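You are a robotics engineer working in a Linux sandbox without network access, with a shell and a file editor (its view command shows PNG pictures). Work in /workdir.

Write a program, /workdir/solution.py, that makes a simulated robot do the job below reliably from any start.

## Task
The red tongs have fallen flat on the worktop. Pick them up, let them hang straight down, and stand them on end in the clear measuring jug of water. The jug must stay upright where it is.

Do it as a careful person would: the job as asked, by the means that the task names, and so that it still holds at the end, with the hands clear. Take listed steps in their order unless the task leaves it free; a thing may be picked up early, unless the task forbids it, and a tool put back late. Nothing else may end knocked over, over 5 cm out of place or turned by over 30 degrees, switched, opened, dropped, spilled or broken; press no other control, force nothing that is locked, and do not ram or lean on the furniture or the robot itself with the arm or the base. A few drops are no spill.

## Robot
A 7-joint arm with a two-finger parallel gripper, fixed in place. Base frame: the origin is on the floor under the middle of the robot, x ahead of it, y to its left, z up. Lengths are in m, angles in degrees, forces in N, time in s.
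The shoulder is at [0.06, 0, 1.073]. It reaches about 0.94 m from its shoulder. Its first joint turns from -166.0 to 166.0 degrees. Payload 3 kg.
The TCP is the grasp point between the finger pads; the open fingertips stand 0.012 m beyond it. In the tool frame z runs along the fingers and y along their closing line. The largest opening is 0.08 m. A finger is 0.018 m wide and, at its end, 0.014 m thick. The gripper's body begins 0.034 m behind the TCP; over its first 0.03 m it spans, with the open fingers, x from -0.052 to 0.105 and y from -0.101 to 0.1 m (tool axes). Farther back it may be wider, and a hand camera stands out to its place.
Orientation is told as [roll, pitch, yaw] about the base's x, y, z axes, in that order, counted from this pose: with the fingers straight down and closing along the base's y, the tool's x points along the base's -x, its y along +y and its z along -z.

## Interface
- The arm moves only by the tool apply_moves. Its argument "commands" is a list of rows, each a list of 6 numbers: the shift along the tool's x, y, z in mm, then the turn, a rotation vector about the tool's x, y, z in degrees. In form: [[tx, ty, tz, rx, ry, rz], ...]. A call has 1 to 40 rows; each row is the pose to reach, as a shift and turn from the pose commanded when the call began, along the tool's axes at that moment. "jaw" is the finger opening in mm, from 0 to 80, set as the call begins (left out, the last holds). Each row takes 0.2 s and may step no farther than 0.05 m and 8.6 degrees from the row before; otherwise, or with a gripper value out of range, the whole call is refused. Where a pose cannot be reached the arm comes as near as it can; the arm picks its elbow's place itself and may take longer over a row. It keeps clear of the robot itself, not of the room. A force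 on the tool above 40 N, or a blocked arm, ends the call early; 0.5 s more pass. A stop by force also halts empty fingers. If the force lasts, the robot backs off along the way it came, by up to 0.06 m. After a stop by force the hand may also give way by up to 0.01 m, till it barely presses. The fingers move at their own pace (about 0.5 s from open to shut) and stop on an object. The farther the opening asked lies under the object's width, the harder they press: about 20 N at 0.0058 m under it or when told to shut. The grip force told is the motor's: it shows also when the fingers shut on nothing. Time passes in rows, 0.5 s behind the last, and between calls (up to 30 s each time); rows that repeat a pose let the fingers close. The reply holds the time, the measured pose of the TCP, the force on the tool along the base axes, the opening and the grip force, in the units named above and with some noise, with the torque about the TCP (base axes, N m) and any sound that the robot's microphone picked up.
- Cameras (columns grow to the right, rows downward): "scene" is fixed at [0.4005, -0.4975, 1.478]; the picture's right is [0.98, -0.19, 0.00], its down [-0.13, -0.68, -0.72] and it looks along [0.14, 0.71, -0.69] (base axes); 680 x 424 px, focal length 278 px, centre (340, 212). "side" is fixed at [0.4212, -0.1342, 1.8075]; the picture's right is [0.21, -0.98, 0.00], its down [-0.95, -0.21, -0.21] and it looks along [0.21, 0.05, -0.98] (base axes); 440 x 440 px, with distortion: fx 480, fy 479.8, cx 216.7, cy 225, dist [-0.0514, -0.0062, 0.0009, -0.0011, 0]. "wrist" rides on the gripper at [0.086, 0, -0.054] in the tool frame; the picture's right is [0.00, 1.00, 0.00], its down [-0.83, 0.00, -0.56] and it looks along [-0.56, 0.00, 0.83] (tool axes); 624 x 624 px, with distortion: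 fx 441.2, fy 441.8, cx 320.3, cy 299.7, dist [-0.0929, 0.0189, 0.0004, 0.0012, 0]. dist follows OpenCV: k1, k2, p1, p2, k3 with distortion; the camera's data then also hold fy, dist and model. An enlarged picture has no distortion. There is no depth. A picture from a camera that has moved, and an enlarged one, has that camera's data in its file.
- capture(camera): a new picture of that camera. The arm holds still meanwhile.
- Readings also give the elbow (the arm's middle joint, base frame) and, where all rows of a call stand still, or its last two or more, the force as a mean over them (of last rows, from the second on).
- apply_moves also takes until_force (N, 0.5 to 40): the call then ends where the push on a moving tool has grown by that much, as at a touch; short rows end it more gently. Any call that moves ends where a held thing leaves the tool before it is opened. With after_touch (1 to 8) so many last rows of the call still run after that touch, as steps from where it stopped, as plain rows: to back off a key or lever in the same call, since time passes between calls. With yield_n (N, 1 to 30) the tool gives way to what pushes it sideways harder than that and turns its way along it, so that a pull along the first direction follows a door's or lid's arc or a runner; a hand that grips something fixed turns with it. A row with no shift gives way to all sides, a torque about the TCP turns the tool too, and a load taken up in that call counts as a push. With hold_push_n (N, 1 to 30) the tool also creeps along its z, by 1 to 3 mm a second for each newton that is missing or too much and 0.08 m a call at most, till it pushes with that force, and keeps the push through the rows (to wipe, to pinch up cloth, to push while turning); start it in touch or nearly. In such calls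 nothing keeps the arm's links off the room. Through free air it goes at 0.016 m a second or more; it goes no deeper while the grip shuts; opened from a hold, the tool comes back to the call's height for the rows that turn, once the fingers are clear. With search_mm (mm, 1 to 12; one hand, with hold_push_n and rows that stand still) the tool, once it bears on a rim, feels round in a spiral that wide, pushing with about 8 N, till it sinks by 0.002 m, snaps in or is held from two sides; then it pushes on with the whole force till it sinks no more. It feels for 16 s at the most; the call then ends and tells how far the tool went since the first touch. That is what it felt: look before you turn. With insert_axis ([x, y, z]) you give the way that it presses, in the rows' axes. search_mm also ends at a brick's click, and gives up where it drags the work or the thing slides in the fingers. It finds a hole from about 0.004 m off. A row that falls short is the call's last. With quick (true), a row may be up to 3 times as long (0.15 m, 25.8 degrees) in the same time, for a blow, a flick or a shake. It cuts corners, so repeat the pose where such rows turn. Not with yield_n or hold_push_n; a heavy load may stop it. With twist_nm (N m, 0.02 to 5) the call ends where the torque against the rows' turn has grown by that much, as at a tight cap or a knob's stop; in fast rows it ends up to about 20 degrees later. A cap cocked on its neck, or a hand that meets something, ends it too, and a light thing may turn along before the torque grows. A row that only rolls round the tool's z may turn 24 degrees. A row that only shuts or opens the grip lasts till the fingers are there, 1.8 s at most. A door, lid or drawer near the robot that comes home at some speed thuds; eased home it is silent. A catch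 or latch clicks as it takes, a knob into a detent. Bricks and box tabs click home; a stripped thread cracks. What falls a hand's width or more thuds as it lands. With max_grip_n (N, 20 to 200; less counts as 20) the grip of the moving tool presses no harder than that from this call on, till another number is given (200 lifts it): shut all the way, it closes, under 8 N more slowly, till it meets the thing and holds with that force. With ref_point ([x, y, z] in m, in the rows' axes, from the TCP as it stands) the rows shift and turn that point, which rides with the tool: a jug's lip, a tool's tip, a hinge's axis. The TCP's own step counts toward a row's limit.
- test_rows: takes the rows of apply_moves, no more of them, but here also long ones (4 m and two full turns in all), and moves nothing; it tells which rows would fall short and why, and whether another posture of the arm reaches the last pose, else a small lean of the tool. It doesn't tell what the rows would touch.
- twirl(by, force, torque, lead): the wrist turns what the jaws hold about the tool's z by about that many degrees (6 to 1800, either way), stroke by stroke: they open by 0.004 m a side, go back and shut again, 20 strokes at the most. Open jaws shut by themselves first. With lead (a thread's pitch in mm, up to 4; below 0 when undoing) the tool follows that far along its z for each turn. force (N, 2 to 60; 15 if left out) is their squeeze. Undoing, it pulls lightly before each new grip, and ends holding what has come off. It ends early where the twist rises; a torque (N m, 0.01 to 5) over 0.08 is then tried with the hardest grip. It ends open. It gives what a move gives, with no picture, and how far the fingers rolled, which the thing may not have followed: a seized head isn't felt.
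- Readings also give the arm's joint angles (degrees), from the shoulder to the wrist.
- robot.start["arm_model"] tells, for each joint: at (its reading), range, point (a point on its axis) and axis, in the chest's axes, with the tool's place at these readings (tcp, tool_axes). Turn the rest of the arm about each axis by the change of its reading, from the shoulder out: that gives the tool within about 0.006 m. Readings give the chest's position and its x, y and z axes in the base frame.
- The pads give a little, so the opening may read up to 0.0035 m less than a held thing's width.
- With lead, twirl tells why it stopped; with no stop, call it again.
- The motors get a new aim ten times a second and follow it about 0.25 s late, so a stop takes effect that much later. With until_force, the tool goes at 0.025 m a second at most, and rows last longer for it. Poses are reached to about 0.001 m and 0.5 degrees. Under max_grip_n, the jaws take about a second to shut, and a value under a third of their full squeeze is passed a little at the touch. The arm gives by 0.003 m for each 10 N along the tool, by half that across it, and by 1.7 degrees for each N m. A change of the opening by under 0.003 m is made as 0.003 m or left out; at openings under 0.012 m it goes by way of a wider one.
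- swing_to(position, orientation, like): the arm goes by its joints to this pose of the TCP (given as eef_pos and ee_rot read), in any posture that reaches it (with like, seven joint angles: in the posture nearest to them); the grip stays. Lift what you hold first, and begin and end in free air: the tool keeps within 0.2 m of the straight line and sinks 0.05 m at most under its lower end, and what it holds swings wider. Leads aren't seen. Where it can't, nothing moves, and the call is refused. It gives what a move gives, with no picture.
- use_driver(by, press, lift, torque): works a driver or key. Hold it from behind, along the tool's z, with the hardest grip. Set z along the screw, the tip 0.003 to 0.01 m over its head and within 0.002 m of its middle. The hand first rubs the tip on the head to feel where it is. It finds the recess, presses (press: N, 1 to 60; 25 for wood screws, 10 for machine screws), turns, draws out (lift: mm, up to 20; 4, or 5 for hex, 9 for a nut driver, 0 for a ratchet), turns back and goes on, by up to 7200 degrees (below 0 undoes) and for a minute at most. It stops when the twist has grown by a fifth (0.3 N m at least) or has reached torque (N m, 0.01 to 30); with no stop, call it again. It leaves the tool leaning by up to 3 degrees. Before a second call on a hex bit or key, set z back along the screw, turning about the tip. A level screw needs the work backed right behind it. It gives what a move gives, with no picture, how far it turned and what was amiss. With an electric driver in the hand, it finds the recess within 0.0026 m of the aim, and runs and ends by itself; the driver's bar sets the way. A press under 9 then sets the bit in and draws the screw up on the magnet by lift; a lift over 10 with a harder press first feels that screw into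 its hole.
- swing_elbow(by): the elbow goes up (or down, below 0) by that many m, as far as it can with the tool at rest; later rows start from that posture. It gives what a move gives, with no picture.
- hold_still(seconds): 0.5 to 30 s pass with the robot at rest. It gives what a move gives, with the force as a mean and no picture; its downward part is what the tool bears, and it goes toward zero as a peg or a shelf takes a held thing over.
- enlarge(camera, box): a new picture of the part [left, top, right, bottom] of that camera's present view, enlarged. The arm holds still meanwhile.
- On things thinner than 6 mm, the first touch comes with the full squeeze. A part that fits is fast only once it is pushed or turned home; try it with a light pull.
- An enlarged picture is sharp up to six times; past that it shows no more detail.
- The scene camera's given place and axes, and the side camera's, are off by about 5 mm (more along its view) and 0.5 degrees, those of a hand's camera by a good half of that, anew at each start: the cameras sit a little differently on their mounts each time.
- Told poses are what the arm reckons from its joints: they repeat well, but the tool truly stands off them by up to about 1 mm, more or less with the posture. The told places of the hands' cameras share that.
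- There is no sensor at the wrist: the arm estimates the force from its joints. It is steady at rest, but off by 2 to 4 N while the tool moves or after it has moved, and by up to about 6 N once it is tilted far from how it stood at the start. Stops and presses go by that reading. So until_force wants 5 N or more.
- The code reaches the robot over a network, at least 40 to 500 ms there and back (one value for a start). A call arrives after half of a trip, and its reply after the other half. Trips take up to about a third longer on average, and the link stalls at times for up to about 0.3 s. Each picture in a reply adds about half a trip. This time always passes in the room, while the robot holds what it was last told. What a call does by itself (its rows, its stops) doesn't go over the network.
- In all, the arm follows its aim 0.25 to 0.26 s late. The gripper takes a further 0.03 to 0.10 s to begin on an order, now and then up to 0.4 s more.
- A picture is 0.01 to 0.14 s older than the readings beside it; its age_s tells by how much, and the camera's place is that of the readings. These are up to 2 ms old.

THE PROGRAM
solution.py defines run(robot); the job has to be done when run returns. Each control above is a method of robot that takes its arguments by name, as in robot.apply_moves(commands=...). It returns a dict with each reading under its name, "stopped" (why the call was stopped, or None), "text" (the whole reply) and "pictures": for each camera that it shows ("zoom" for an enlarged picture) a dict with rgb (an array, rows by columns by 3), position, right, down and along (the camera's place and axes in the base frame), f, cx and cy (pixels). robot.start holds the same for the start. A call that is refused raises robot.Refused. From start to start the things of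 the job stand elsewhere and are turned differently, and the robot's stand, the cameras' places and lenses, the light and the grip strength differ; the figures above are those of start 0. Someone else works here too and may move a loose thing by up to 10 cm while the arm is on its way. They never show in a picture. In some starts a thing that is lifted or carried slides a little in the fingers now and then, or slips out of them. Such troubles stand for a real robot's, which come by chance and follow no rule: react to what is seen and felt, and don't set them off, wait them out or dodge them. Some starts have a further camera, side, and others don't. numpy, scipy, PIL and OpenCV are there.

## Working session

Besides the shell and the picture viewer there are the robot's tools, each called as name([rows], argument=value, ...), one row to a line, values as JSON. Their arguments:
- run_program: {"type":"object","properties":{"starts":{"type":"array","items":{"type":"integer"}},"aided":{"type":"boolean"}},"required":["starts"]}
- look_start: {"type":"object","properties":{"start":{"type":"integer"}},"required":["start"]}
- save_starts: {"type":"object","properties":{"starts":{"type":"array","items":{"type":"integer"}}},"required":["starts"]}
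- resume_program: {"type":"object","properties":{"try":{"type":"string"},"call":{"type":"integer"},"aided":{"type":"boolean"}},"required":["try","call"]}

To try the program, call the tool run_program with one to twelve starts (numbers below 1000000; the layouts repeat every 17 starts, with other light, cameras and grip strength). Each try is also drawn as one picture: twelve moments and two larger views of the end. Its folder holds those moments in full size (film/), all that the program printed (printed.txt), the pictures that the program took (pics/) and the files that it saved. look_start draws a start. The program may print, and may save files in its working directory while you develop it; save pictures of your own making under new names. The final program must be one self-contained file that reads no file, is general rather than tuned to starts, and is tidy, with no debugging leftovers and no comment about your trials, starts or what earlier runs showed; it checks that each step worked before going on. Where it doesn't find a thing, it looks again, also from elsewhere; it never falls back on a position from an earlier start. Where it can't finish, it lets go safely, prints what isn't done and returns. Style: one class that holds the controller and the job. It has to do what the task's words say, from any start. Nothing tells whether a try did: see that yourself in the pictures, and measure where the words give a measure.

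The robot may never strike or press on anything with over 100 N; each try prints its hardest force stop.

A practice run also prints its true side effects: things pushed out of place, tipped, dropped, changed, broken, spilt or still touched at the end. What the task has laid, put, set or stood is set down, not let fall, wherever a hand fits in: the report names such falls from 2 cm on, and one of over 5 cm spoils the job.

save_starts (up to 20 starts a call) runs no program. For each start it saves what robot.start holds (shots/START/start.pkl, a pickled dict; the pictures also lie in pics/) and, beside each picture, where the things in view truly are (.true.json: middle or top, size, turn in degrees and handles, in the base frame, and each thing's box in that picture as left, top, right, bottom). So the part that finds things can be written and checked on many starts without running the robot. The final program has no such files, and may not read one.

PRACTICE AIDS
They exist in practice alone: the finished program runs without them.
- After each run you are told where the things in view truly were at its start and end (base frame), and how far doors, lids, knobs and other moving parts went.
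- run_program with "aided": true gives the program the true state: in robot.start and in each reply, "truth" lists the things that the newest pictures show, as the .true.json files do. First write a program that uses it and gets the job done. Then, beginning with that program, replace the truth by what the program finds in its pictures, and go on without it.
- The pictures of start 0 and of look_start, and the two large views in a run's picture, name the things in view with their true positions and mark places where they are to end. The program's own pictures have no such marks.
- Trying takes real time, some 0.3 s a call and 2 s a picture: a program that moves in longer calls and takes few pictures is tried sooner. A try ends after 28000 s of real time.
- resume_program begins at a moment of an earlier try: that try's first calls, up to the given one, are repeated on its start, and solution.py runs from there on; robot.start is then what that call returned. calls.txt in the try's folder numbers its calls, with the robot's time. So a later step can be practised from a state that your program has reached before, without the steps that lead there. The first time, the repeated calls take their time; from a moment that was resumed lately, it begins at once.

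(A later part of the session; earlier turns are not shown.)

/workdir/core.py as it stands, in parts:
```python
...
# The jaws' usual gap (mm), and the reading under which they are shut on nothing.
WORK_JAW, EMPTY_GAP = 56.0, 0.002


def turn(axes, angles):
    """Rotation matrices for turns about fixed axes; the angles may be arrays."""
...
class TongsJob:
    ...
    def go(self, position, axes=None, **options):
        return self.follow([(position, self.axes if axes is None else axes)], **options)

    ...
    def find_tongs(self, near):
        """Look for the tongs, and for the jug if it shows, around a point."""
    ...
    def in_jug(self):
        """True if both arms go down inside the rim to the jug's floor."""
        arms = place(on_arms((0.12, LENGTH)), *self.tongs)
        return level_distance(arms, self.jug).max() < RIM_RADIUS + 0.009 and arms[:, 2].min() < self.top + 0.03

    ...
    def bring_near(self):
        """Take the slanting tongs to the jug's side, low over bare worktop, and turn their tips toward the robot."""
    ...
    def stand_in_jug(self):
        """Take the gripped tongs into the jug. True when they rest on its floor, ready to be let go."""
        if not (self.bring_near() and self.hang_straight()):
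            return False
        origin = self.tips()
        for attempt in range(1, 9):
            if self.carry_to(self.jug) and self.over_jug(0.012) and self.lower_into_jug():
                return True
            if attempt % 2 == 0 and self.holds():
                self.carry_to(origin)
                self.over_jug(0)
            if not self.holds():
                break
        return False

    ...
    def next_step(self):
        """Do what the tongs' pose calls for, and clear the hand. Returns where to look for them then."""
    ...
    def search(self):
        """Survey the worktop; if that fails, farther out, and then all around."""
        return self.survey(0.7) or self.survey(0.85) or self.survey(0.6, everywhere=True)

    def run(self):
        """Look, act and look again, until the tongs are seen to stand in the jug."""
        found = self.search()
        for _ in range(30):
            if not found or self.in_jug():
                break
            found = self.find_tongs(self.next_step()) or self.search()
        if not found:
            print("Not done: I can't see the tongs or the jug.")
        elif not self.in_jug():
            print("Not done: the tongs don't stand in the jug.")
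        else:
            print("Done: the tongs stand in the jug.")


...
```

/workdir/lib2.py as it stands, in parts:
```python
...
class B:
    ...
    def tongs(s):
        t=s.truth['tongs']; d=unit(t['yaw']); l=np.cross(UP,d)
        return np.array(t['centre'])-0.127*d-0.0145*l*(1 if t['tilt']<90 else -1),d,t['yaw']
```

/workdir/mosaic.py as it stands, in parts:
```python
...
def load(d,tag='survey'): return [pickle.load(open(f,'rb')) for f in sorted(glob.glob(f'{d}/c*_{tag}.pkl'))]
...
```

run_program(starts=[1000,2001,3002,4003,5004,6005,7006,8007,9008,10009,11010,12011])

```text
start 1000: the program ran to its end; ended at 233 s after 139 calls; force stops 0; side effects: none; picture: runs/041_start1000/film.png
truly, at the start (base frame, m): tongs middle [0.789, 0.249, 0.915], turned -62.0 degrees
truly, at the end (base frame, m): tongs middle [0.895, -0.16, 1.039], turned -105.0 degrees; measuring jug middle [0.914, -0.143, 0.972], turned 16.0 degrees; lid middle [1.14, -0.41, 1.167], turned -70.0 degrees; kitchen scale middle [0.84, -0.47, 0.909], turned -86.0 degrees
Done: the tongs stand in the jug.

start 2001: the program ran to its end; ended at 214 s after 139 calls; force stops 0; side effects: none; picture: runs/041_start2001/film.png
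truly, at the start (base frame, m): tongs middle [0.663, 0.109, 0.915], turned 117.0 degrees
truly, at the end (base frame, m): tongs middle [0.806, -0.219, 1.039], turned -90.0 degrees; measuring jug middle [0.801, -0.212, 0.972], turned -141.0 degrees; kitchen scale tare button middle [0.758, -0.481, 0.919], slid to -0.0 (shut 0.0, open 0.002); kitchen scale middle [0.84, -0.42, 0.909], turned -86.0 degrees
truly, parts that move: kitchen scale tare button slides from 0 (shut) to 2 (open) mm: -0 at the start, -0 to -0 on the way, -0 at the end; right middle cupboard door turns from 0 (shut) to 108 (open) degrees: 0 at the start, 0 to 0 on the way, 0 at the end; top pan unit pan drawer slides from 0 (shut) to 475 (open) mm: 0 at the start, 0 to 0 on the way, 0 at the end
Done: the tongs stand in the jug.

start 3002: the program ran to its end; ended at 185 s after 107 calls; force stops 0; side effects: none; picture: runs/041_start3002/film.png
truly, at the start (base frame, m): tongs middle [0.269, 0.476, 0.915], turned -80.0 degrees; pepper bowl middle [0.385, 0.657, 0.937], turned -45.0 degrees; stock cube middle [0.335, 0.696, 0.923], turned -45.0 degrees; red pepper half middle [0.304, 0.751, 0.934], turned -42.0 degrees; paprika bowl middle [0.381, 0.745, 0.937], turned -45.0 degrees; oil bowl middle [0.467, 0.688, 0.937], turned -45.0 degrees; chopping board middle [0.352, 0.777, 0.909], turned -33.0 degrees; yellow pepper half middle [0.324, 0.818, 0.933], turned -117.0 degrees; measuring jug middle [0.593, 0.45, 0.972], turned -127.0 degrees; spring onion middle [0.295, 0.832, 0.922], turned -107.0 degrees; spring onion middle [0.276, 0.834, 0.922], turned -114.0 degrees; spring onion middle [0.257, 0.848, 0.923], turned -117.0 degrees; tomato middle [0.242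, 0.849, 0.941]; salt bowl middle [0.459, 0.781, 0.937], turned -45.0 degrees; green pepper half middle [0.397, 0.829, 0.936], turned -103.0 degrees
truly, at the end (base frame, m): tongs middle [0.611, 0.447, 1.039], turned -39.0 degrees; lid middle [0.848, 0.41, 1.167], turned -25.0 degrees; measuring jug middle [0.593, 0.451, 0.972], turned -127.0 degrees; sunflower oil bottle middle [0.848, 0.41, 1.036], turned -25.0 degrees; kitchen scale middle [0.679, 0.156, 0.909], turned -41.0 degrees; air fryer temperature dial middle [0.985, 0.243, 1.13], turned to 0.0 degrees (shut 0.0, open 270.0)
truly, parts that move: air fryer temperature dial turns from 0 (shut) to 270 (open) degrees: 0 at the start, 0 to 0 on the way, 0 at the end; kitchen scale tare button slides from 0 (shut) to 2 (open) mm: -0 at the start, -0 to -0 on the way, -0 at the end; air fryer timer dial turns from 0 (shut) to 270 (open) degrees: 0 at the start, 0 to 0 on the way, 0 at the end; dial turns from 0 (shut) to 355 (open) degrees: 0 at the start, 0 to 0 on the way, 0 at the end; top pan unit pan drawer slides from 0 (shut) to 475 (open) mm: 0 at the start, 0 to 0 on the way, 0 at the end
Done: the tongs stand in the jug.

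start 4003: the program ran to its end; ended at 171 s after 110 calls; force stops 0; side effects: none; picture: runs/041_start4003/film.png
truly, at the start (base frame, m): tongs middle [0.717, 0.23, 0.915], turned -177.0 degrees
truly, at the end (base frame, m): tongs middle [0.875, -0.276, 1.039], turned -97.0 degrees; measuring jug middle [0.891, -0.254, 0.972], turned 84.0 degrees; kitchen scale middle [0.84, -0.52, 0.909], turned -86.0 degrees; lid middle [1.14, -0.46, 1.167], turned -70.0 degrees; kitchen scale tare button middle [0.758, -0.581, 0.919], slid to -0.0 (shut 0.0, open 0.002)
truly, parts that move: kitchen scale tare button slides from 0 (shut) to 2 (open) mm: -0 at the start, -0 to -0 on the way, -0 at the end
Done: the tongs stand in the jug.

start 5004: the program ran to its end; ended at 818 s after 508 calls; force stops 0; side effects: none; picture: runs/041_start5004/film.png
truly, at the start (base frame, m): tongs middle [0.726, 0.074, 0.915], turned -156.0 degrees
truly, at the end (base frame, m): tongs middle [0.74, -0.244, 1.039], turned -102.0 degrees; measuring jug middle [0.731, -0.24, 0.972], turned -162.0 degrees
truly, parts that move: kitchen scale tare button slides from 0 (shut) to 2 (open) mm: -0 at the start, -0 to -0 on the way, -0 at the end
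Done: the tongs stand in the jug.

start 6005: the program ran to its end; ended at 165 s after 109 calls; force stops 0; side effects: none; picture: runs/041_start6005/film.png
truly, at the start (base frame, m): tongs middle [0.686, 0.157, 0.915], turned -146.0 degrees; measuring jug top [0.771, -0.166, 0.904], turned -112.0 degrees
truly, at the end (base frame, m): tongs middle [0.778, -0.181, 1.039], turned -114.0 degrees; measuring jug middle [0.765, -0.18, 0.972], turned -112.0 degrees
truly, parts that move: kitchen scale tare button slides from 0 (shut) to 2 (open) mm: -0 at the start, -0 to -0 on the way, -0 at the end
Done: the tongs stand in the jug.

start 7006: the program ran to its end; ended at 233 s after 125 calls; force stops 0; side effects: none; picture: runs/041_start7006/film.png
truly, at the start (base frame, m): tongs middle [0.642, 0.253, 0.915], turned -45.0 degrees
truly, at the end (base frame, m): tongs middle [0.695, -0.166, 1.039], turned -93.0 degrees; measuring jug middle [0.685, -0.151, 0.972], turned 154.0 degrees
truly, parts that move: kitchen scale tare button slides from 0 (shut) to 2 (open) mm: -0 at the start, -0 to -0 on the way, -0 at the end; right middle cupboard door turns from 0 (shut) to 108 (open) degrees: 0 at the start, 0 to 0 on the way, 0 at the end
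Done: the tongs stand in the jug.

start 8007: the program ran to its end; ended at 213 s after 111 calls; force stops 0; side effects: none; picture: runs/041_start8007/film.png
truly, at the start (base frame, m): tongs middle [0.751, 0.059, 0.915], turned 71.0 degrees; measuring jug middle [0.632, -0.286, 0.972], turned 5.0 degrees
truly, at the end (base frame, m): tongs middle [0.609, -0.301, 1.039], turned -130.0 degrees; measuring jug middle [0.632, -0.286, 0.972], turned 6.0 degrees
truly, parts that move: kitchen scale tare button slides from 0 (shut) to 2 (open) mm: -0 at the start, -0 to -0 on the way, -0 at the end
Done: the tongs stand in the jug.

start 9008: the program ran to its end; ended at 304 s after 159 calls; force stops 0; side effects: none; picture: runs/041_start9008/film.png
truly, at the start (base frame, m): tongs middle [0.704, 0.28, 0.915], turned -86.0 degrees; measuring jug middle [0.653, -0.275, 0.972], turned -15.0 degrees
truly, at the end (base frame, m): tongs middle [0.628, -0.277, 1.039], turned -26.0 degrees; measuring jug middle [0.653, -0.275, 0.972], turned -15.0 degrees
truly, parts that move: kitchen scale tare button slides from 0 (shut) to 2 (open) mm: -0 at the start, -0 to -0 on the way, -0 at the end
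Done: the tongs stand in the jug.

start 10009: the program ran to its end; ended at 190 s after 106 calls; force stops 0; side effects: none; picture: runs/041_start10009/film.png
truly, at the start (base frame, m): tongs middle [0.635, 0.29, 0.913], turned -46.0 degrees
truly, at the end (base frame, m): tongs middle [0.646, -0.245, 1.039], turned -101.0 degrees; measuring jug middle [0.652, -0.216, 0.972], turned 104.0 degrees
truly, parts that move: kitchen scale tare button slides from 0 (shut) to 2 (open) mm: -0 at the start, -0 to -0 on the way, -0 at the end; right middle cupboard door turns from 0 (shut) to 108 (open) degrees: 0 at the start, 0 to 0 on the way, 0 at the end
Done: the tongs stand in the jug.

start 11010: the program ran to its end; ended at 237 s after 128 calls; force stops 0; side effects: none; picture: runs/041_start11010/film.png
truly, at the start (base frame, m): tongs middle [0.665, 0.122, 0.915], turned 135.0 degrees; measuring jug middle [0.62, -0.183, 0.972], turned 42.0 degrees
truly, at the end (base frame, m): tongs middle [0.597, -0.208, 1.039], turned -111.0 degrees; measuring jug middle [0.62, -0.184, 0.972], turned 42.0 degrees
truly, parts that move: kitchen scale tare button slides from 0 (shut) to 2 (open) mm: -0 at the start, -0 to -0 on the way, -0 at the end
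Done: the tongs stand in the jug.

start 12011: the program ran to its end; ended at 249 s after 155 calls; force stops 0; side effects: none; picture: runs/041_start12011/film.png
truly, at the start (base frame, m): tongs middle [0.796, 0.29, 0.915], turned -75.0 degrees; measuring jug top [0.773, -0.118, 0.904], turned -80.0 degrees
truly, at the end (base frame, m): tongs middle [0.774, -0.129, 1.039], turned -106.0 degrees; measuring jug middle [0.776, -0.132, 0.972], turned -79.0 degrees
truly, parts that move: kitchen scale tare button slides from 0 (shut) to 2 (open) mm: -0 at the start, -0 to -0 on the way, -0 at the end; right middle cupboard door turns from 0 (shut) to 108 (open) degrees: 0 at the start, 0 to 0 on the way, 0 at the end
Done: the tongs stand in the jug.
```

View /workdir/runs/041_start5004/film.png

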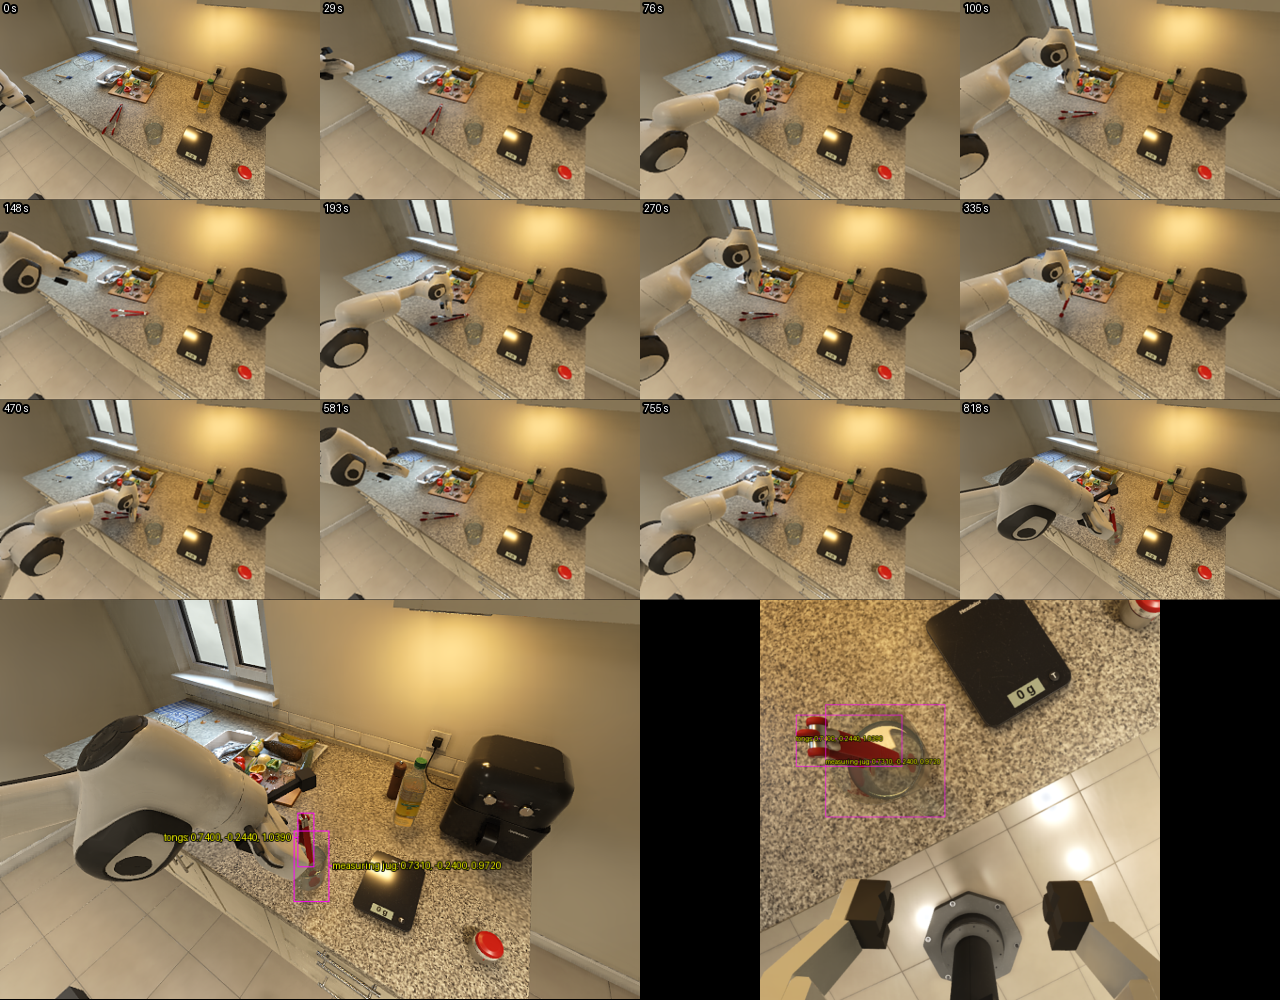

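```bash
cd /workdir; cat runs/041_start5004/printed.txt; head -c 600 runs/041_start5004/pics/$(ls runs/041_start5004/pics | grep json | tail -1); echo; python - <<'EOF'
import glob,json
out=[]
for f in sorted(glob.glob('runs/041_start5004/pics/*_wrist.json')):
    j=json.load(open(f)); p=j['position']; out.append(f"{f.split('/')[-1][:3]}:{p[0]:.2f},{p[1]:.2f},{p[2]:.2f}")
print(' '.join(out))
EOF
```

```text
Done: the tongs stand in the jug.
{"position": [0.6513, -0.3143, 1.3793], "right": [-0.4671, -0.8841, -0.0031], "down": [-0.8841, 0.4671, 0.0032], "along": [-0.0013, 0.0043, -1.0], "f": 441.2, "cx": 320.3, "cy": 299.7, "fy": 441.8, "dist": [-0.0929, 0.0189, 0.0004, 0.0012, 0], "model": "radial", "age_s": 0.03}
000:0.32,0.32,1.19 007:0.67,0.25,1.38 010:0.72,-0.00,1.38 015:0.67,-0.25,1.38 018:0.53,-0.46,1.38 026:0.54,0.46,1.38 030:0.67,0.18,1.38 034:0.69,-0.01,1.38 042:0.84,0.14,1.13 046:0.84,0.14,1.02 050:0.84,0.14,0.97 065:0.73,-0.02,1.38 069:0.71,0.19,1.38 076:0.87,-0.06,1.14 080:0.87,-0.06,1.03 083:0.87,-0.06,0.98 093:0.81,0.03,1.18 104:0.69,-0.06,1.38 108:0.67,0.14,1.38 115:0.86,-0.05,1.15 125:0.77,-0.09,1.38 128:0.76,0.13,1.38 135:0.85,-0.06,1.14 139:0.86,-0.06,1.03 142:0.86,-0.07,0.98 156:0.73,-0.03,1.38 159:0.70,0.18,1.38 166:0.87,-0.07,1.14 169:0.87,-0.07,1.03 173:0.87,-0.07,0.98 185:0.70,0.18,1.38 188:0.72,-0.03,1.38 195:0.87,-0.08,1.14 198:0.87,-0.08,1.03 201:0.86,-0.07,0.98 214:0.72,-0.03,1.38 217:0.70,0.18,1.38 223:0.86,-0.08,1.14 227:0.86,-0.08,1.03 230:0.86,-0.08,0.98 239:0.80,0.02,1.18 247:0.68,-0.11,1.38 250:0.68,0.09,1.38 257:0.72,0.02,1.14 260:0.73,0.02,1.04 264:0.73,0.02,0.98 277:0.71,0.17,1.38 280:0.73,-0.04,1.38 286:0.86,-0.08,1.14 290:0.87,-0.08,1.03 293:0.87,-0.08,0.98 305:0.72,-0.04,1.38 308:0.70,0.17,1.38 314:0.86,-0.09,1.14 317:0.87,-0.09,1.03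 320:0.87,-0.09,0.98 329:0.81,0.01,1.18 338:0.70,-0.03,1.38 342:0.67,0.17,1.38 348:0.83,-0.07,1.13 351:0.83,-0.07,1.02 354:0.83,-0.07,0.97 367:0.73,0.12,1.38 370:0.74,-0.10,1.38 377:0.87,-0.07,1.14 380:0.87,-0.08,1.03 383:0.87,-0.08,0.98 394:0.72,-0.03,1.38 398:0.70,0.17,1.38 404:0.87,-0.08,1.14 407:0.87,-0.08,1.03 410:0.87,-0.08,0.98 422:0.72,-0.03,1.38 425:0.70,0.17,1.38 431:0.86,-0.08,1.14 434:0.87,-0.08,1.03 437:0.87,-0.08,0.98 449:0.70,0.17,1.38 452:0.73,-0.03,1.38 458:0.86,-0.06,1.14 461:0.86,-0.07,1.03 465:0.86,-0.06,0.98 476:0.72,-0.02,1.38 479:0.70,0.18,1.38 485:0.87,-0.07,1.14 489:0.86,-0.07,1.03 492:0.87,-0.07,0.98 503:0.72,-0.02,1.38 506:0.70,0.18,1.38 512:0.87,-0.07,1.14 516:0.87,-0.07,1.03 519:0.87,-0.07,0.98 527:0.80,0.02,1.18 531:0.87,-0.08,1.20 534:0.84,-0.06,1.26 537:0.80,-0.26,1.41 540:0.79,-0.25,1.35 544:0.78,-0.25,1.26 555:0.72,-0.12,1.38 558:0.65,-0.31,1.38
```

```bash
cd /workdir; cat core.py debug.py > solution.py
```

```text
(no output)
```

run_program(starts=[5004,5004,5004], aided=true)

```text
start 5004: the program ran to its end; ended at 398 s after 255 calls; force stops 0; side effects: none; picture: runs/042_start5004/film.png
truly, at the start (base frame, m): tongs middle [0.726, 0.074, 0.915], turned -156.0 degrees
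truly, at the end (base frame, m): tongs middle [0.743, -0.249, 1.039], turned -104.0 degrees; measuring jug middle [0.731, -0.24, 0.972], turned -162.0 degrees
truly, parts that move: kitchen scale tare button slides from 0 (shut) to 2 (open) mm: -0 at the start, -0 to -0 on the way, -0 at the end
Done: the tongs stand in the jug.
```

```bash
cd /workdir; cp core.py solution.py; ls -d runs/042*; for d in runs/042*; do echo $d; grep -v '^ *fit\|jug?\|tongs_stayed' $d/log.txt | sed 's/; the commanded pose.*\[\(.*\)\] F/ [\1] F/' | cut -c1-150 | grep 'pinch\|STOP\|raise_t\|lay_d'; done
```

```text
runs/042_start5004
runs/042_start5004
raise_tongs False  #65 t106 o55.8 g0 p[0.823 0.008 0.979] q[2 62 -1 -124] T[0.812 0.118 0.915] y151 tl0 z0.9
  pinch #116 t188 o19.5 g11 p[0.816 0.043 0.924] q[1 69 -1 -113] T[0.760 0.135 0.915] y114 tl0 z0.9
  !!STOP 117 apply_moves stopped in row 8: the held thing left the tool [0.805 0.065 1.025] F [0.0 -1.2 -3.0] o 0.0182 None
raise_tongs False  #117 t190 o18.2 g0 p[0.805 0.065 1.025] q[2 66 -1 -111] T[0.757 0.130 0.915] y116 tl0 z0.9
  pinch #142 t228 o19.8 g13 p[0.817 0.039 0.925] q[2 69 -1 -112] T[0.761 0.132 0.915] y114 tl0 z0.9
  !!STOP 143 apply_moves stopped in row 8: the held thing left the tool [0.807 0.061 1.027] F [-1.2 0.4 -1.3] o 0.0178 None
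raise_tongs False  #143 t230 o17.8 g0 p[0.807 0.061 1.027] q[2 65 -2 -110] T[0.760 0.127 0.915] y114 tl0 z0.9
  pinch #168 t267 o19.8 g13 p[0.817 0.035 0.924] q[1 68 -1 -112] T[0.764 0.129 0.915] y112 tl0 z0.9
  !!STOP 169 apply_moves stopped in row 5: the held thing left the tool [0.814 0.043 0.984] F [-0.1 -1.1 0.4] o 0.0175 None
raise_tongs False  #169 t269 o17.5 g0 p[0.814 0.043 0.984] q[1 66 -1 -111] T[0.760 0.127 0.915] y114 tl0 z0.9
  pinch #194 t306 o19.5 g14 p[0.817 0.035 0.923] q[-0 68 0 -112] T[0.765 0.129 0.915] y111 tl0 z0.9
  !!STOP 195 apply_moves stopped in row 11: the held thing left the tool [0.798 0.077 1.062] F [-2.9 0.0 -2.2] o 0.0178 None
raise_tongs False  #195 t309 o17.8 g0 p[0.798 0.077 1.062] q[1 64 -1 -108] T[0.763 0.121 0.915] y114 tl0 z0.9
  pinch #220 t346 o19.5 g14 p[0.820 0.030 0.925] q[0 67 -0 -112] T[0.768 0.123 0.915] y112 tl0 z0.9
raise_tongs True  #225 t354 o15.5 g35 p[0.773 0.134 1.122] q[3 61 -2 -103] T[0.751 0.186 1.026] y101 tl61 z0.9
    !!STOP 242 apply_moves stopped in row 12: the force on the tool changed by as much as was asked; the commanded po [0.733 -0.231 1.152] F [-1.0 0.5
```

```bash
cd /workdir; python - <<'EOF'
s=open('core.py').read()
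def rep(a,b):
    global s
    assert s.count(a)==1,(s.count(a),a)
    s=s.replace(a,b)
rep('''WORK_JAW, EMPTY_GAP = 56.0, 0.002
''','''WORK_JAW, EMPTY_GAP = 56.0, 0.002
# The job is given up after so many steps, or after so many in a row that get no hold of the tongs.
MAX_STEPS, MAX_MISSES = 60, 10
''')
rep('''ready to be let go."""
        if not (self.bring_near()''','''ready to be let go."""
        self.slack = 0.0
        if not (self.bring_near()''')
rep('''        found = self.search()
        for _ in range(30):
            if not found or self.in_jug():
                break
            found = self.find_tongs(self.next_step()) or self.search()
''','''        found, misses = self.search(), 0
        for _ in range(MAX_STEPS):
            if not found or self.in_jug() or misses == MAX_MISSES:
                break
            found = self.find_tongs(self.next_step()) or self.search()
            misses = 0 if self.way else misses + 1
''')
open('core.py','w').write(s)
EOF
cp core.py solution.py; python -c "import solution"; tail -42 solution.py; md5sum solution.py
```

```text
        self.follow(self.way[int(np.argmin(gaps))::-1], step=0.015, until_force=12)
        self.grip = None

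    def next_step(self):
        """Do what the tongs' pose calls for, and clear the hand. Returns where to look for them then."""
        hinge, axes = self.tongs
        self.way = []
        upright, tilt = axes[2, 0] < -0.8, np.degrees(np.arccos(min(1.0, abs(axes[2, 2]))))
        if not upright and tilt > 50:
            self.topple()
        elif not upright and (tilt > 6 or self.swing_trouble(hinge, bearing(axes[:, 0])) > 0.002 + self.slack):
            self.shift_tongs()
        elif (self.take_upright() if upright else self.raise_tongs()) and self.stand_in_jug():
            self.let_go()
        elif self.holds() and self.way:
            self.lay_down()
        near = self.middle(self.tongs if self.grip is None else self.held())
        self.back_off()
        return near

    def search(self):
        """Survey the worktop; if that fails, farther out, and then all around."""
        return self.survey(0.7) or self.survey(0.85) or self.survey(0.6, everywhere=True)

    def run(self):
        """Look, act and look again, until the tongs are seen to stand in the jug."""
        found, misses = self.search(), 0
        for _ in range(MAX_STEPS):
            if not found or self.in_jug() or misses == MAX_MISSES:
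                break
            found = self.find_tongs(self.next_step()) or self.search()
            misses = 0 if self.way else misses + 1
        if not found:
            print("Not done: I can't see the tongs or the jug.")
        elif not self.in_jug():
            print("Not done: the tongs don't stand in the jug.")
        else:
            print("Done: the tongs stand in the jug.")


def run(robot):
    TongsJob(robot).run()
a9b77c74ce2e3498d43c32aefc9ed7c5  solution.py
```

run_program(starts=[17000,17001,17002,17003,17004,17005,17006,17007,17008,17009,17010,17011])

```text
start 17000: the program ran to its end; ended at 973 s after 510 calls; force stops 0; side effects: none; picture: runs/043_start17000/film.png
truly, at the start (base frame, m): tongs middle [0.751, 0.059, 0.915], turned 71.0 degrees; measuring jug top [0.617, -0.287, 0.904], turned 5.0 degrees; measuring jug middle [0.632, -0.286, 0.972], turned 5.0 degrees
truly, at the end (base frame, m): tongs middle [0.594, -0.288, 1.039], turned -120.0 degrees; measuring jug top [0.601, -0.279, 0.904], turned 13.0 degrees; measuring jug middle [0.616, -0.276, 0.972], turned 13.0 degrees
truly, parts that move: kitchen scale tare button slides from 0 (shut) to 2 (open) mm: -0 at the start, -0 to -0 on the way, -0 at the end; top pan unit pan drawer slides from 0 (shut) to 475 (open) mm: 0 at the start, 0 to 0 on the way, 0 at the end; dial turns from 0 (shut) to 355 (open) degrees: 0 at the start, 0 to 0 on the way, 0 at the end; middle pan unit pan drawer slides from 0 (shut) to 475 (open) mm: 0 at the start, 0 to 0 on the way, 0 at the end
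Done: the tongs stand in the jug.

start 17001: the program ran to its end; ended at 252 s after 134 calls; force stops 0; side effects: none; picture: runs/043_start17001/film.png
truly, at the start (base frame, m): tongs middle [0.158, 0.72, 0.915], turned -45.0 degrees; pepper bowl middle [0.385, 0.727, 0.937], turned -45.0 degrees; stock cube middle [0.335, 0.767, 0.923], turned -45.0 degrees; red pepper half middle [0.305, 0.821, 0.934], turned -42.0 degrees; paprika bowl middle [0.381, 0.815, 0.937], turned -45.0 degrees; oil bowl middle [0.467, 0.758, 0.937], turned -45.0 degrees; chopping board middle [0.352, 0.848, 0.909], turned -33.0 degrees
truly, at the end (base frame, m): tongs middle [0.621, 0.472, 1.039], turned -65.0 degrees; measuring jug middle [0.624, 0.483, 0.972], turned 26.0 degrees; kitchen scale middle [0.679, 0.226, 0.909], turned -41.0 degrees; sunflower oil bottle middle [0.849, 0.481, 1.036], turned -25.0 degrees; kitchen scale tare button middle [0.664, 0.125, 0.919], slid to -0.0 (shut 0.0, open 0.002)
truly, parts that move: kitchen scale tare button slides from 0 (shut) to 2 (open) mm: -0 at the start, -0 to -0 on the way, -0 at the end; dial turns from 0 (shut) to 355 (open) degrees: 0 at the start, 0 to 0 on the way, 0 at the end
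Done: the tongs stand in the jug.

start 17002: the program ran to its end; ended at 274 s after 178 calls; force stops 0; side effects: none; picture: runs/043_start17002/film.png
truly, at the start (base frame, m): tongs middle [0.642, 0.253, 0.915], turned -45.0 degrees; measuring jug middle [0.685, -0.151, 0.972], turned 154.0 degrees
truly, at the end (base frame, m): tongs middle [0.696, -0.173, 1.039], turned -97.0 degrees; measuring jug middle [0.685, -0.151, 0.972], turned 154.0 degrees
truly, parts that move: kitchen scale tare button slides from 0 (shut) to 2 (open) mm: -0 at the start, -0 to -0 on the way, -0 at the end
Done: the tongs stand in the jug.

start 17003: the program ran to its end; ended at 212 s after 133 calls; force stops 0; side effects: none; picture: runs/043_start17003/film.png
truly, at the start (base frame, m): tongs middle [0.757, 0.138, 0.915], turned 91.0 degrees; measuring jug middle [0.698, -0.152, 0.972], turned -125.0 degrees
truly, at the end (base frame, m): tongs middle [0.704, -0.154, 1.039], turned -108.0 degrees; measuring jug middle [0.697, -0.153, 0.972], turned -125.0 degrees
truly, parts that move: kitchen scale tare button slides from 0 (shut) to 2 (open) mm: -0 at the start, -0 to -0 on the way, -0 at the end
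Done: the tongs stand in the jug.

start 17004: the program ran to its end; ended at 505 s after 278 calls; force stops 0; side effects: none; picture: runs/043_start17004/film.png
truly, at the start (base frame, m): tongs middle [0.686, 0.157, 0.915], turned -146.0 degrees; measuring jug top [0.771, -0.166, 0.904], turned -112.0 degrees
truly, at the end (base frame, m): tongs middle [0.729, -0.168, 1.033], turned -19.0 degrees; measuring jug middle [0.764, -0.179, 0.972], turned -112.0 degrees
truly, parts that move: kitchen scale tare button slides from 0 (shut) to 2 (open) mm: -0 at the start, -0 to -0 on the way, -0 at the end
Done: the tongs stand in the jug.

start 17005: the program ran to its end; ended at 224 s after 108 calls; force stops 0; side effects: none; picture: runs/043_start17005/film.png
truly, at the start (base frame, m): tongs middle [0.023, 0.67, 0.915], turned -33.0 degrees; measuring jug top [0.507, 0.546, 0.904], turned 175.0 degrees
truly, at the end (base frame, m): tongs middle [0.516, 0.527, 1.039], turned -27.0 degrees; lid middle [0.778, 0.552, 1.167], turned -25.0 degrees; measuring jug middle [0.493, 0.547, 0.972], turned 175.0 degrees; kitchen scale middle [0.608, 0.297, 0.909], turned -41.0 degrees; sunflower oil bottle middle [0.778, 0.552, 1.036], turned -25.0 degrees; kitchen scale tare button middle [0.593, 0.196, 0.919], slid to -0.0 (shut 0.0, open 0.002)
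truly, parts that move: kitchen scale tare button slides from 0 (shut) to 2 (open) mm: -0 at the start, -0 to -0 on the way, -0 at the end; dial turns from 0 (shut) to 355 (open) degrees: 0 at the start, 0 to 0 on the way, 0 at the end; right middle cupboard door turns from 0 (shut) to 108 (open) degrees: 0 at the start, 0 to 0 on the way, 0 at the end
Done: the tongs stand in the jug.

start 17006: the program ran to its end; ended at 339 s after 189 calls; force stops 0; side effects: none; picture: runs/043_start17006/film.png
truly, at the start (base frame, m): tongs middle [0.726, 0.074, 0.915], turned -156.0 degrees; measuring jug middle [0.731, -0.24, 0.972], turned -162.0 degrees
truly, at the end (base frame, m): tongs middle [0.744, -0.247, 1.039], turned -107.0 degrees; measuring jug middle [0.731, -0.239, 0.972], turned -162.0 degrees
truly, parts that move: right middle cupboard door turns from 0 (shut) to 108 (open) degrees: 0 at the start, 0 to 0 on the way, 0 at the end; kitchen scale tare button slides from 0 (shut) to 2 (open) mm: -0 at the start, -0 to -0 on the way, -0 at the end
Done: the tongs stand in the jug.

start 17007: the program ran to its end; ended at 226 s after 125 calls; force stops 0; side effects: none; picture: runs/043_start17007/film.png
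truly, at the start (base frame, m): tongs middle [0.725, 0.27, 0.915], turned -89.0 degrees; measuring jug middle [0.747, -0.288, 0.972], turned -124.0 degrees
truly, at the end (base frame, m): tongs middle [0.748, -0.283, 1.039], turned -104.0 degrees; measuring jug middle [0.747, -0.288, 0.972], turned -124.0 degrees
truly, parts that move: kitchen scale tare button slides from 0 (shut) to 2 (open) mm: -0 at the start, -0 to -0 on the way, -0 at the end
Done: the tongs stand in the jug.

start 17008: the program ran to its end; ended at 219 s after 133 calls; force stops 0; side effects: none; picture: runs/043_start17008/film.png
truly, at the start (base frame, m): tongs middle [0.717, 0.23, 0.915], turned -177.0 degrees; measuring jug top [0.889, -0.268, 0.904], turned 83.0 degrees
truly, at the end (base frame, m): tongs middle [0.888, -0.283, 1.039], turned -111.0 degrees; measuring jug middle [0.89, -0.254, 0.972], turned 84.0 degrees; kitchen scale middle [0.84, -0.52, 0.909], turned -86.0 degrees; lid middle [1.14, -0.46, 1.167], turned -70.0 degrees; kitchen scale tare button middle [0.758, -0.581, 0.919], slid to -0.0 (shut 0.0, open 0.002)
truly, parts that move: kitchen scale tare button slides from 0 (shut) to 2 (open) mm: -0 at the start, -0 to -0 on the way, -0 at the end
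Done: the tongs stand in the jug.

start 17009: the program ran to its end; ended at 215 s after 133 calls; force stops 0; side effects: none; picture: runs/043_start17009/film.png
truly, at the start (base frame, m): tongs middle [0.796, 0.29, 0.915], turned -75.0 degrees; measuring jug top [0.773, -0.118, 0.904], turned -80.0 degrees
truly, at the end (base frame, m): tongs middle [0.761, -0.133, 1.039], turned -95.0 degrees; measuring jug middle [0.776, -0.133, 0.972], turned -79.0 degrees
truly, parts that move: kitchen scale tare button slides from 0 (shut) to 2 (open) mm: -0 at the start, -0 to -0 on the way, -0 at the end
Done: the tongs stand in the jug.

start 17010: the program ran to its end; ended at 164 s after 107 calls; force stops 0; side effects: none; picture: runs/043_start17010/film.png
truly, at the start (base frame, m): tongs middle [0.269, 0.476, 0.915], turned -80.0 degrees; measuring jug middle [0.593, 0.45, 0.972], turned -127.0 degrees; kitchen scale middle [0.679, 0.156, 0.909], turned -41.0 degrees; pepper bowl middle [0.385, 0.657, 0.937], turned -45.0 degrees
truly, at the end (base frame, m): tongs middle [0.615, 0.454, 1.039], turned -50.0 degrees; measuring jug middle [0.593, 0.45, 0.972], turned -127.0 degrees; sunflower oil bottle middle [0.849, 0.41, 1.036], turned -25.0 degrees; kitchen scale middle [0.679, 0.156, 0.909], turned -41.0 degrees
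truly, parts that move: kitchen scale tare button slides from 0 (shut) to 2 (open) mm: -0 at the start, -0 to -0 on the way, -0 at the end; dial turns from 0 (shut) to 355 (open) degrees: 0 at the start, 0 to 0 on the way, 0 at the end
Done: the tongs stand in the jug.

start 17011: the program ran to its end; ended at 123 s after 86 calls; force stops 0; side effects: none; picture: runs/043_start17011/film.png
truly, at the start (base frame, m): tongs middle [0.665, 0.122, 0.915], turned 135.0 degrees
truly, at the end (base frame, m): tongs middle [0.61, -0.205, 1.039], turned -118.0 degrees; measuring jug middle [0.62, -0.183, 0.972], turned 42.0 degrees
truly, parts that move: kitchen scale tare button slides from 0 (shut) to 2 (open) mm: -0 at the start, -0 to -0 on the way, -0 at the end
Done: the tongs stand in the jug.
```

View /workdir/runs/043_start17000/film.png

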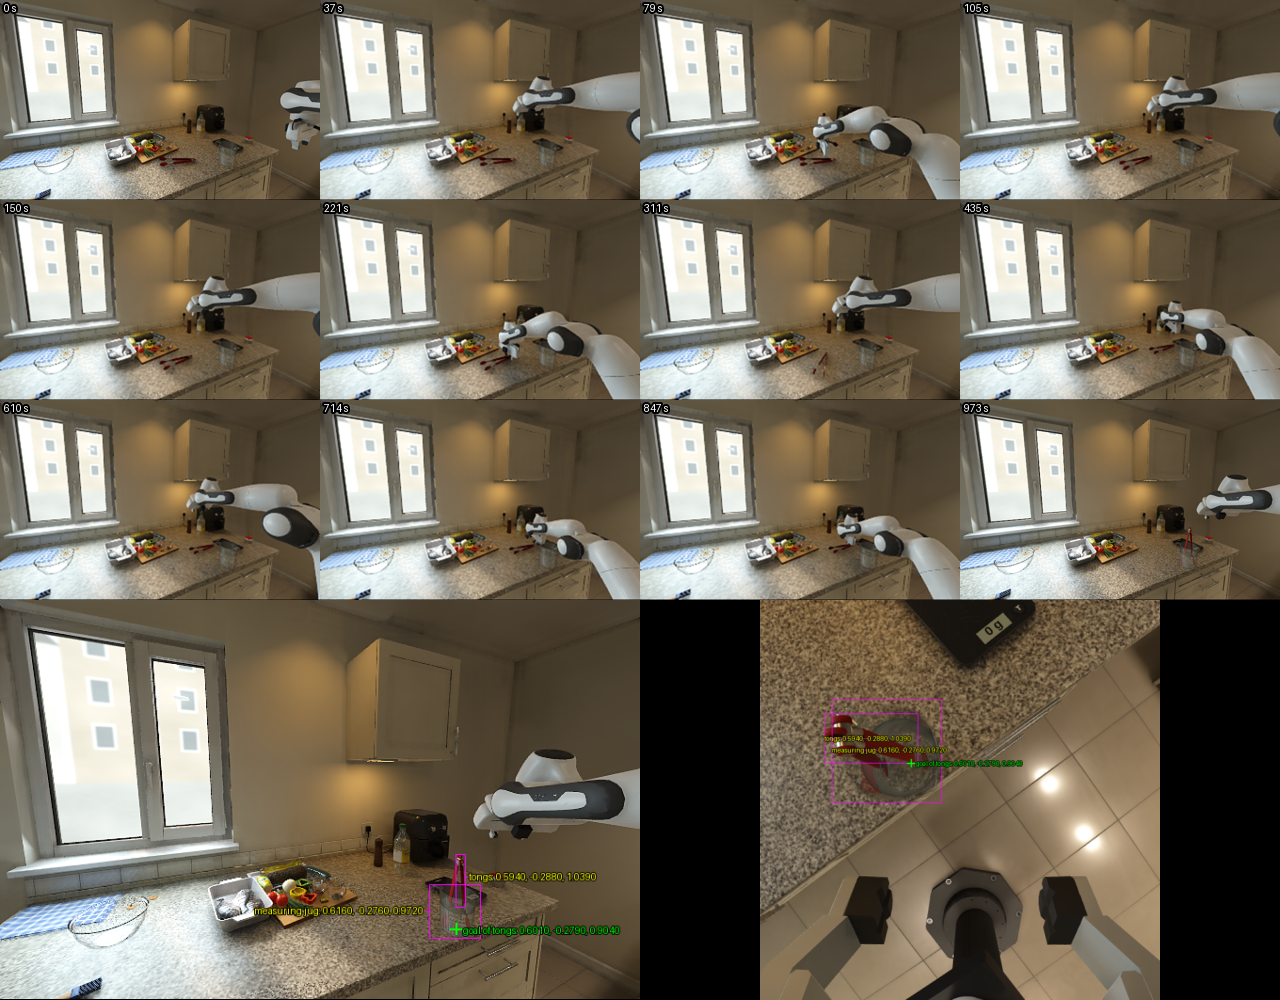

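```bash
cd /workdir; python - <<'EOF'
import glob,json,cv2,numpy as np
fs=sorted(glob.glob('runs/043_start17000/pics/*_wrist.json'))
out=[]
ims=[]
for f in fs:
    j=json.load(open(f)); p=j['position']; n=f.split('/')[-1][:3]; out.append(f"{n}:{p[0]:.2f},{p[1]:.2f},{p[2]:.2f}")
    if p[2]>1.17:
        im=cv2.resize(cv2.imread(f[:-4]+'png'),(160,160),interpolation=cv2.INTER_AREA); cv2.putText(im,n,(2,14),0,0.5,(0,255,255),2); ims.append(im)
print(' '.join(out))
while len(ims)%10: ims.append(0*ims[0])
cv2.imwrite('v/m17000.png',np.vstack([np.hstack(ims[i:i+10]) for i in range(0,len(ims),10)]))
EOF
```

```text
000:0.18,-0.29,1.27 009:0.67,0.25,1.38 013:0.72,0.00,1.38 017:0.67,-0.25,1.38 021:0.54,-0.46,1.38 026:0.33,-0.60,1.38 034:0.54,0.46,1.38 039:0.71,0.15,1.38 043:0.72,-0.06,1.38 051:0.72,-0.07,1.13 055:0.73,-0.07,1.03 059:0.72,-0.07,0.97 074:0.72,-0.06,1.38 079:0.71,0.15,1.38 086:0.76,-0.14,1.14 090:0.77,-0.14,1.03 093:0.77,-0.14,0.98 107:0.72,-0.06,1.38 111:0.71,0.15,1.38 118:0.77,-0.14,1.14 122:0.77,-0.14,1.03 125:0.77,-0.14,0.98 138:0.72,-0.06,1.38 142:0.71,0.15,1.38 149:0.78,-0.14,1.14 152:0.78,-0.14,1.03 156:0.78,-0.14,0.98 165:0.77,-0.03,1.18 169:0.85,-0.10,1.20 173:0.82,-0.07,1.26 179:0.71,-0.00,1.38 182:0.68,-0.20,1.38 189:0.72,-0.02,1.13 193:0.73,-0.02,1.03 196:0.73,-0.02,0.97 211:0.69,-0.08,1.38 215:0.68,0.12,1.38 221:0.86,-0.11,1.14 225:0.86,-0.11,1.03 228:0.86,-0.12,0.98 240:0.69,-0.08,1.38 244:0.68,0.12,1.38 251:0.86,-0.11,1.14 254:0.86,-0.11,1.03 257:0.86,-0.11,0.98 266:0.79,-0.03,1.18 270:0.86,-0.09,1.20 273:0.83,-0.07,1.27 280:0.64,-0.24,1.38 283:0.69,-0.05,1.38 290:0.81,-0.22,1.13 297:0.74,-0.37,1.38 300:0.82,-0.14,1.38 307:0.81,-0.36,1.15 314:0.75,-0.37,1.38 317:0.83,-0.14,1.38 324:0.81,-0.19,1.13 332:0.74,-0.37,1.38 335:0.82,-0.14,1.38 341:0.80,-0.39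,1.15 344:0.81,-0.39,1.04 352:0.75,-0.37,1.38 355:0.83,-0.14,1.38 362:0.80,-0.27,1.13 365:0.81,-0.28,1.02 372:0.74,-0.37,1.38 375:0.82,-0.14,1.38 382:0.80,-0.27,1.13 385:0.81,-0.28,1.02 393:0.74,-0.37,1.38 396:0.82,-0.14,1.38 402:0.80,-0.27,1.13 405:0.81,-0.28,1.02 413:0.74,-0.37,1.38 416:0.82,-0.14,1.38 422:0.80,-0.27,1.13 426:0.81,-0.28,1.02 433:0.74,-0.37,1.38 436:0.82,-0.14,1.38 442:0.80,-0.27,1.13 446:0.81,-0.28,1.02 453:0.74,-0.37,1.38 456:0.82,-0.14,1.38 462:0.80,-0.27,1.13 466:0.81,-0.28,1.02 469:0.81,-0.28,0.97 479:0.74,-0.37,1.38 482:0.83,-0.14,1.38 488:0.82,-0.36,1.15 492:0.82,-0.36,1.05 495:0.82,-0.36,0.99 509:0.69,-0.15,1.38 512:0.71,0.05,1.38 519:0.84,-0.20,1.14 522:0.85,-0.20,1.03 525:0.85,-0.20,0.98 533:0.80,-0.10,1.18 537:0.86,-0.09,1.20 540:0.83,-0.07,1.26 544:0.65,-0.31,1.41 547:0.65,-0.30,1.35 550:0.63,-0.29,1.26 561:0.59,-0.17,1.38 564:0.51,-0.33,1.38
```

View /workdir/v/m17000.png

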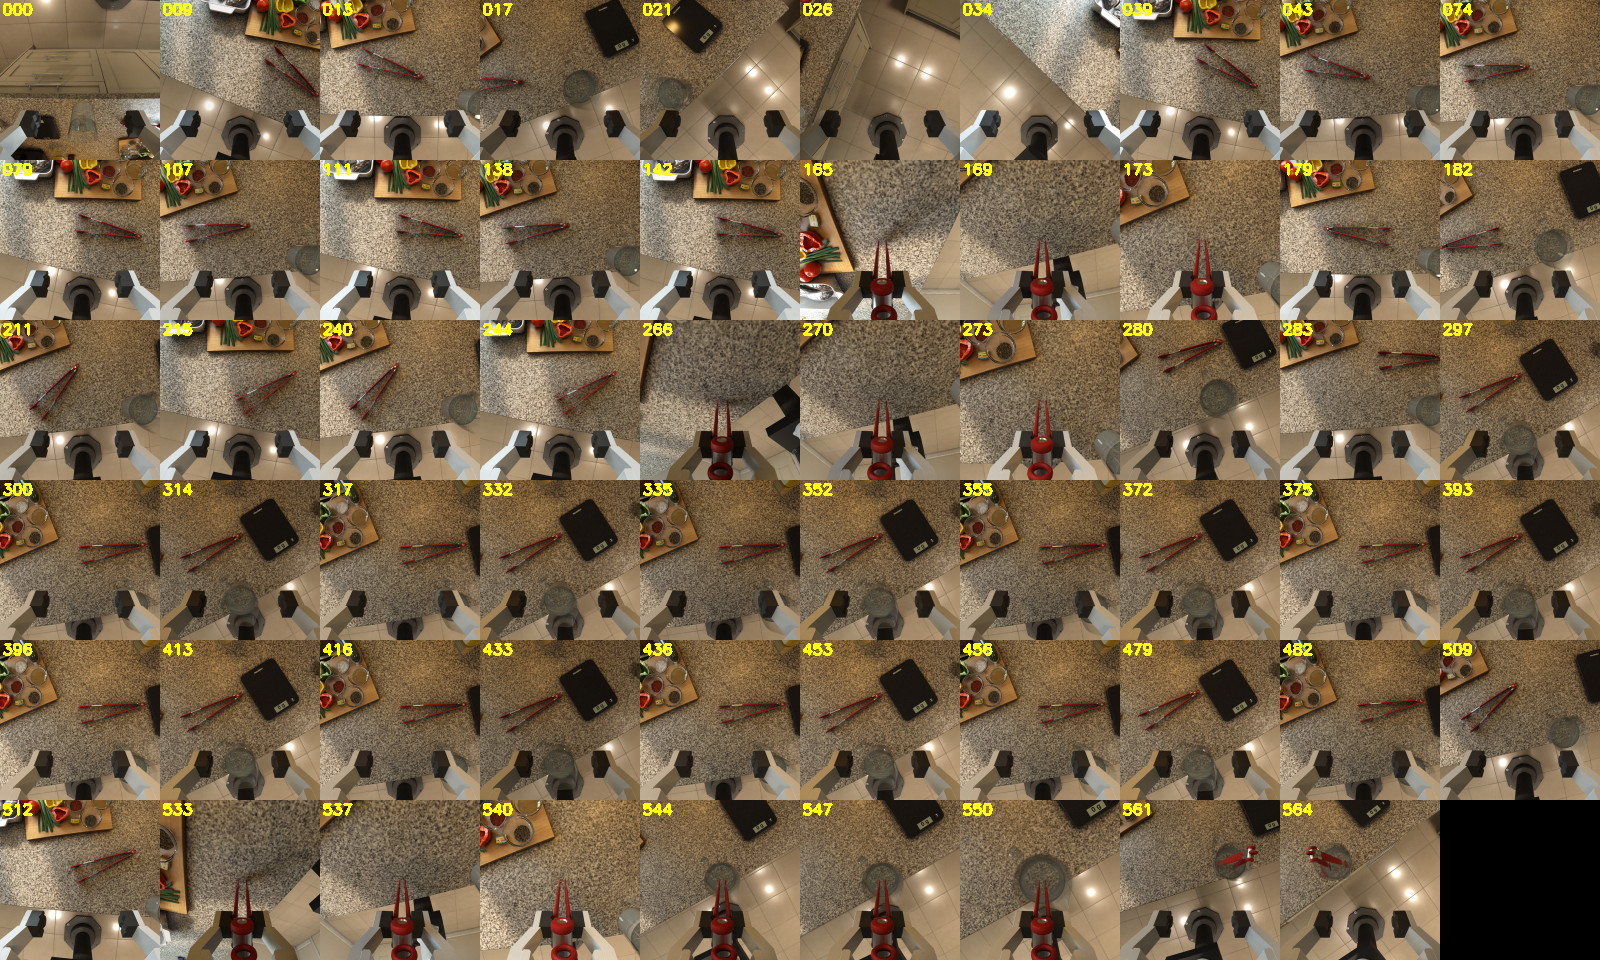

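```bash
cd /workdir; python - <<'EOF'
import glob
caps=[l.split()[0] for l in open('runs/043_start17000/calls.txt') if 'capture' in l]
fs=[f.split('/')[-1][:3] for f in sorted(glob.glob('runs/043_start17000/pics/*_wrist.json'))][1:]
print(len(caps),len(fs)); print([(f,c) for f,c in zip(fs,caps) if 270<=int(f)<=345])
EOF
cat core.py debug.py > solution.py
```

```text
103 103
[('270', '232'), ('273', '235'), ('280', '241'), ('283', '244'), ('290', '250'), ('297', '257'), ('300', '260'), ('307', '266'), ('314', '273'), ('317', '276'), ('324', '282'), ('332', '289'), ('335', '292'), ('341', '298'), ('344', '301')]
```

resume_program(try="043_start17000", call=244, aided=true)

```text
start 17000: the program ran to its end; ended at 780 s after 187 calls; force stops 0; side effects: none; picture: runs/044_start17000/film.png
truly, at the start (base frame, m): tongs middle [0.751, 0.059, 0.915], turned 71.0 degrees; measuring jug top [0.617, -0.287, 0.904], turned 5.0 degrees; measuring jug middle [0.632, -0.286, 0.972], turned 5.0 degrees
truly, at the end (base frame, m): tongs middle [0.578, -0.293, 1.039], turned -112.0 degrees; measuring jug top [0.588, -0.282, 0.904], turned 15.0 degrees; measuring jug middle [0.602, -0.279, 0.972], turned 15.0 degrees
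truly, parts that move: kitchen scale tare button slides from 0 (shut) to 2 (open) mm: -0 at the start, -0 to -0 on the way, -0 at the end; top pan unit pan drawer slides from 0 (shut) to 475 (open) mm: 0 at the start, 0 to 0 on the way, 0 at the end; middle pan unit pan drawer slides from 0 (shut) to 475 (open) mm: 0 at the start, 0 to 0 on the way, 0 at the end
Done: the tongs stand in the jug.
```

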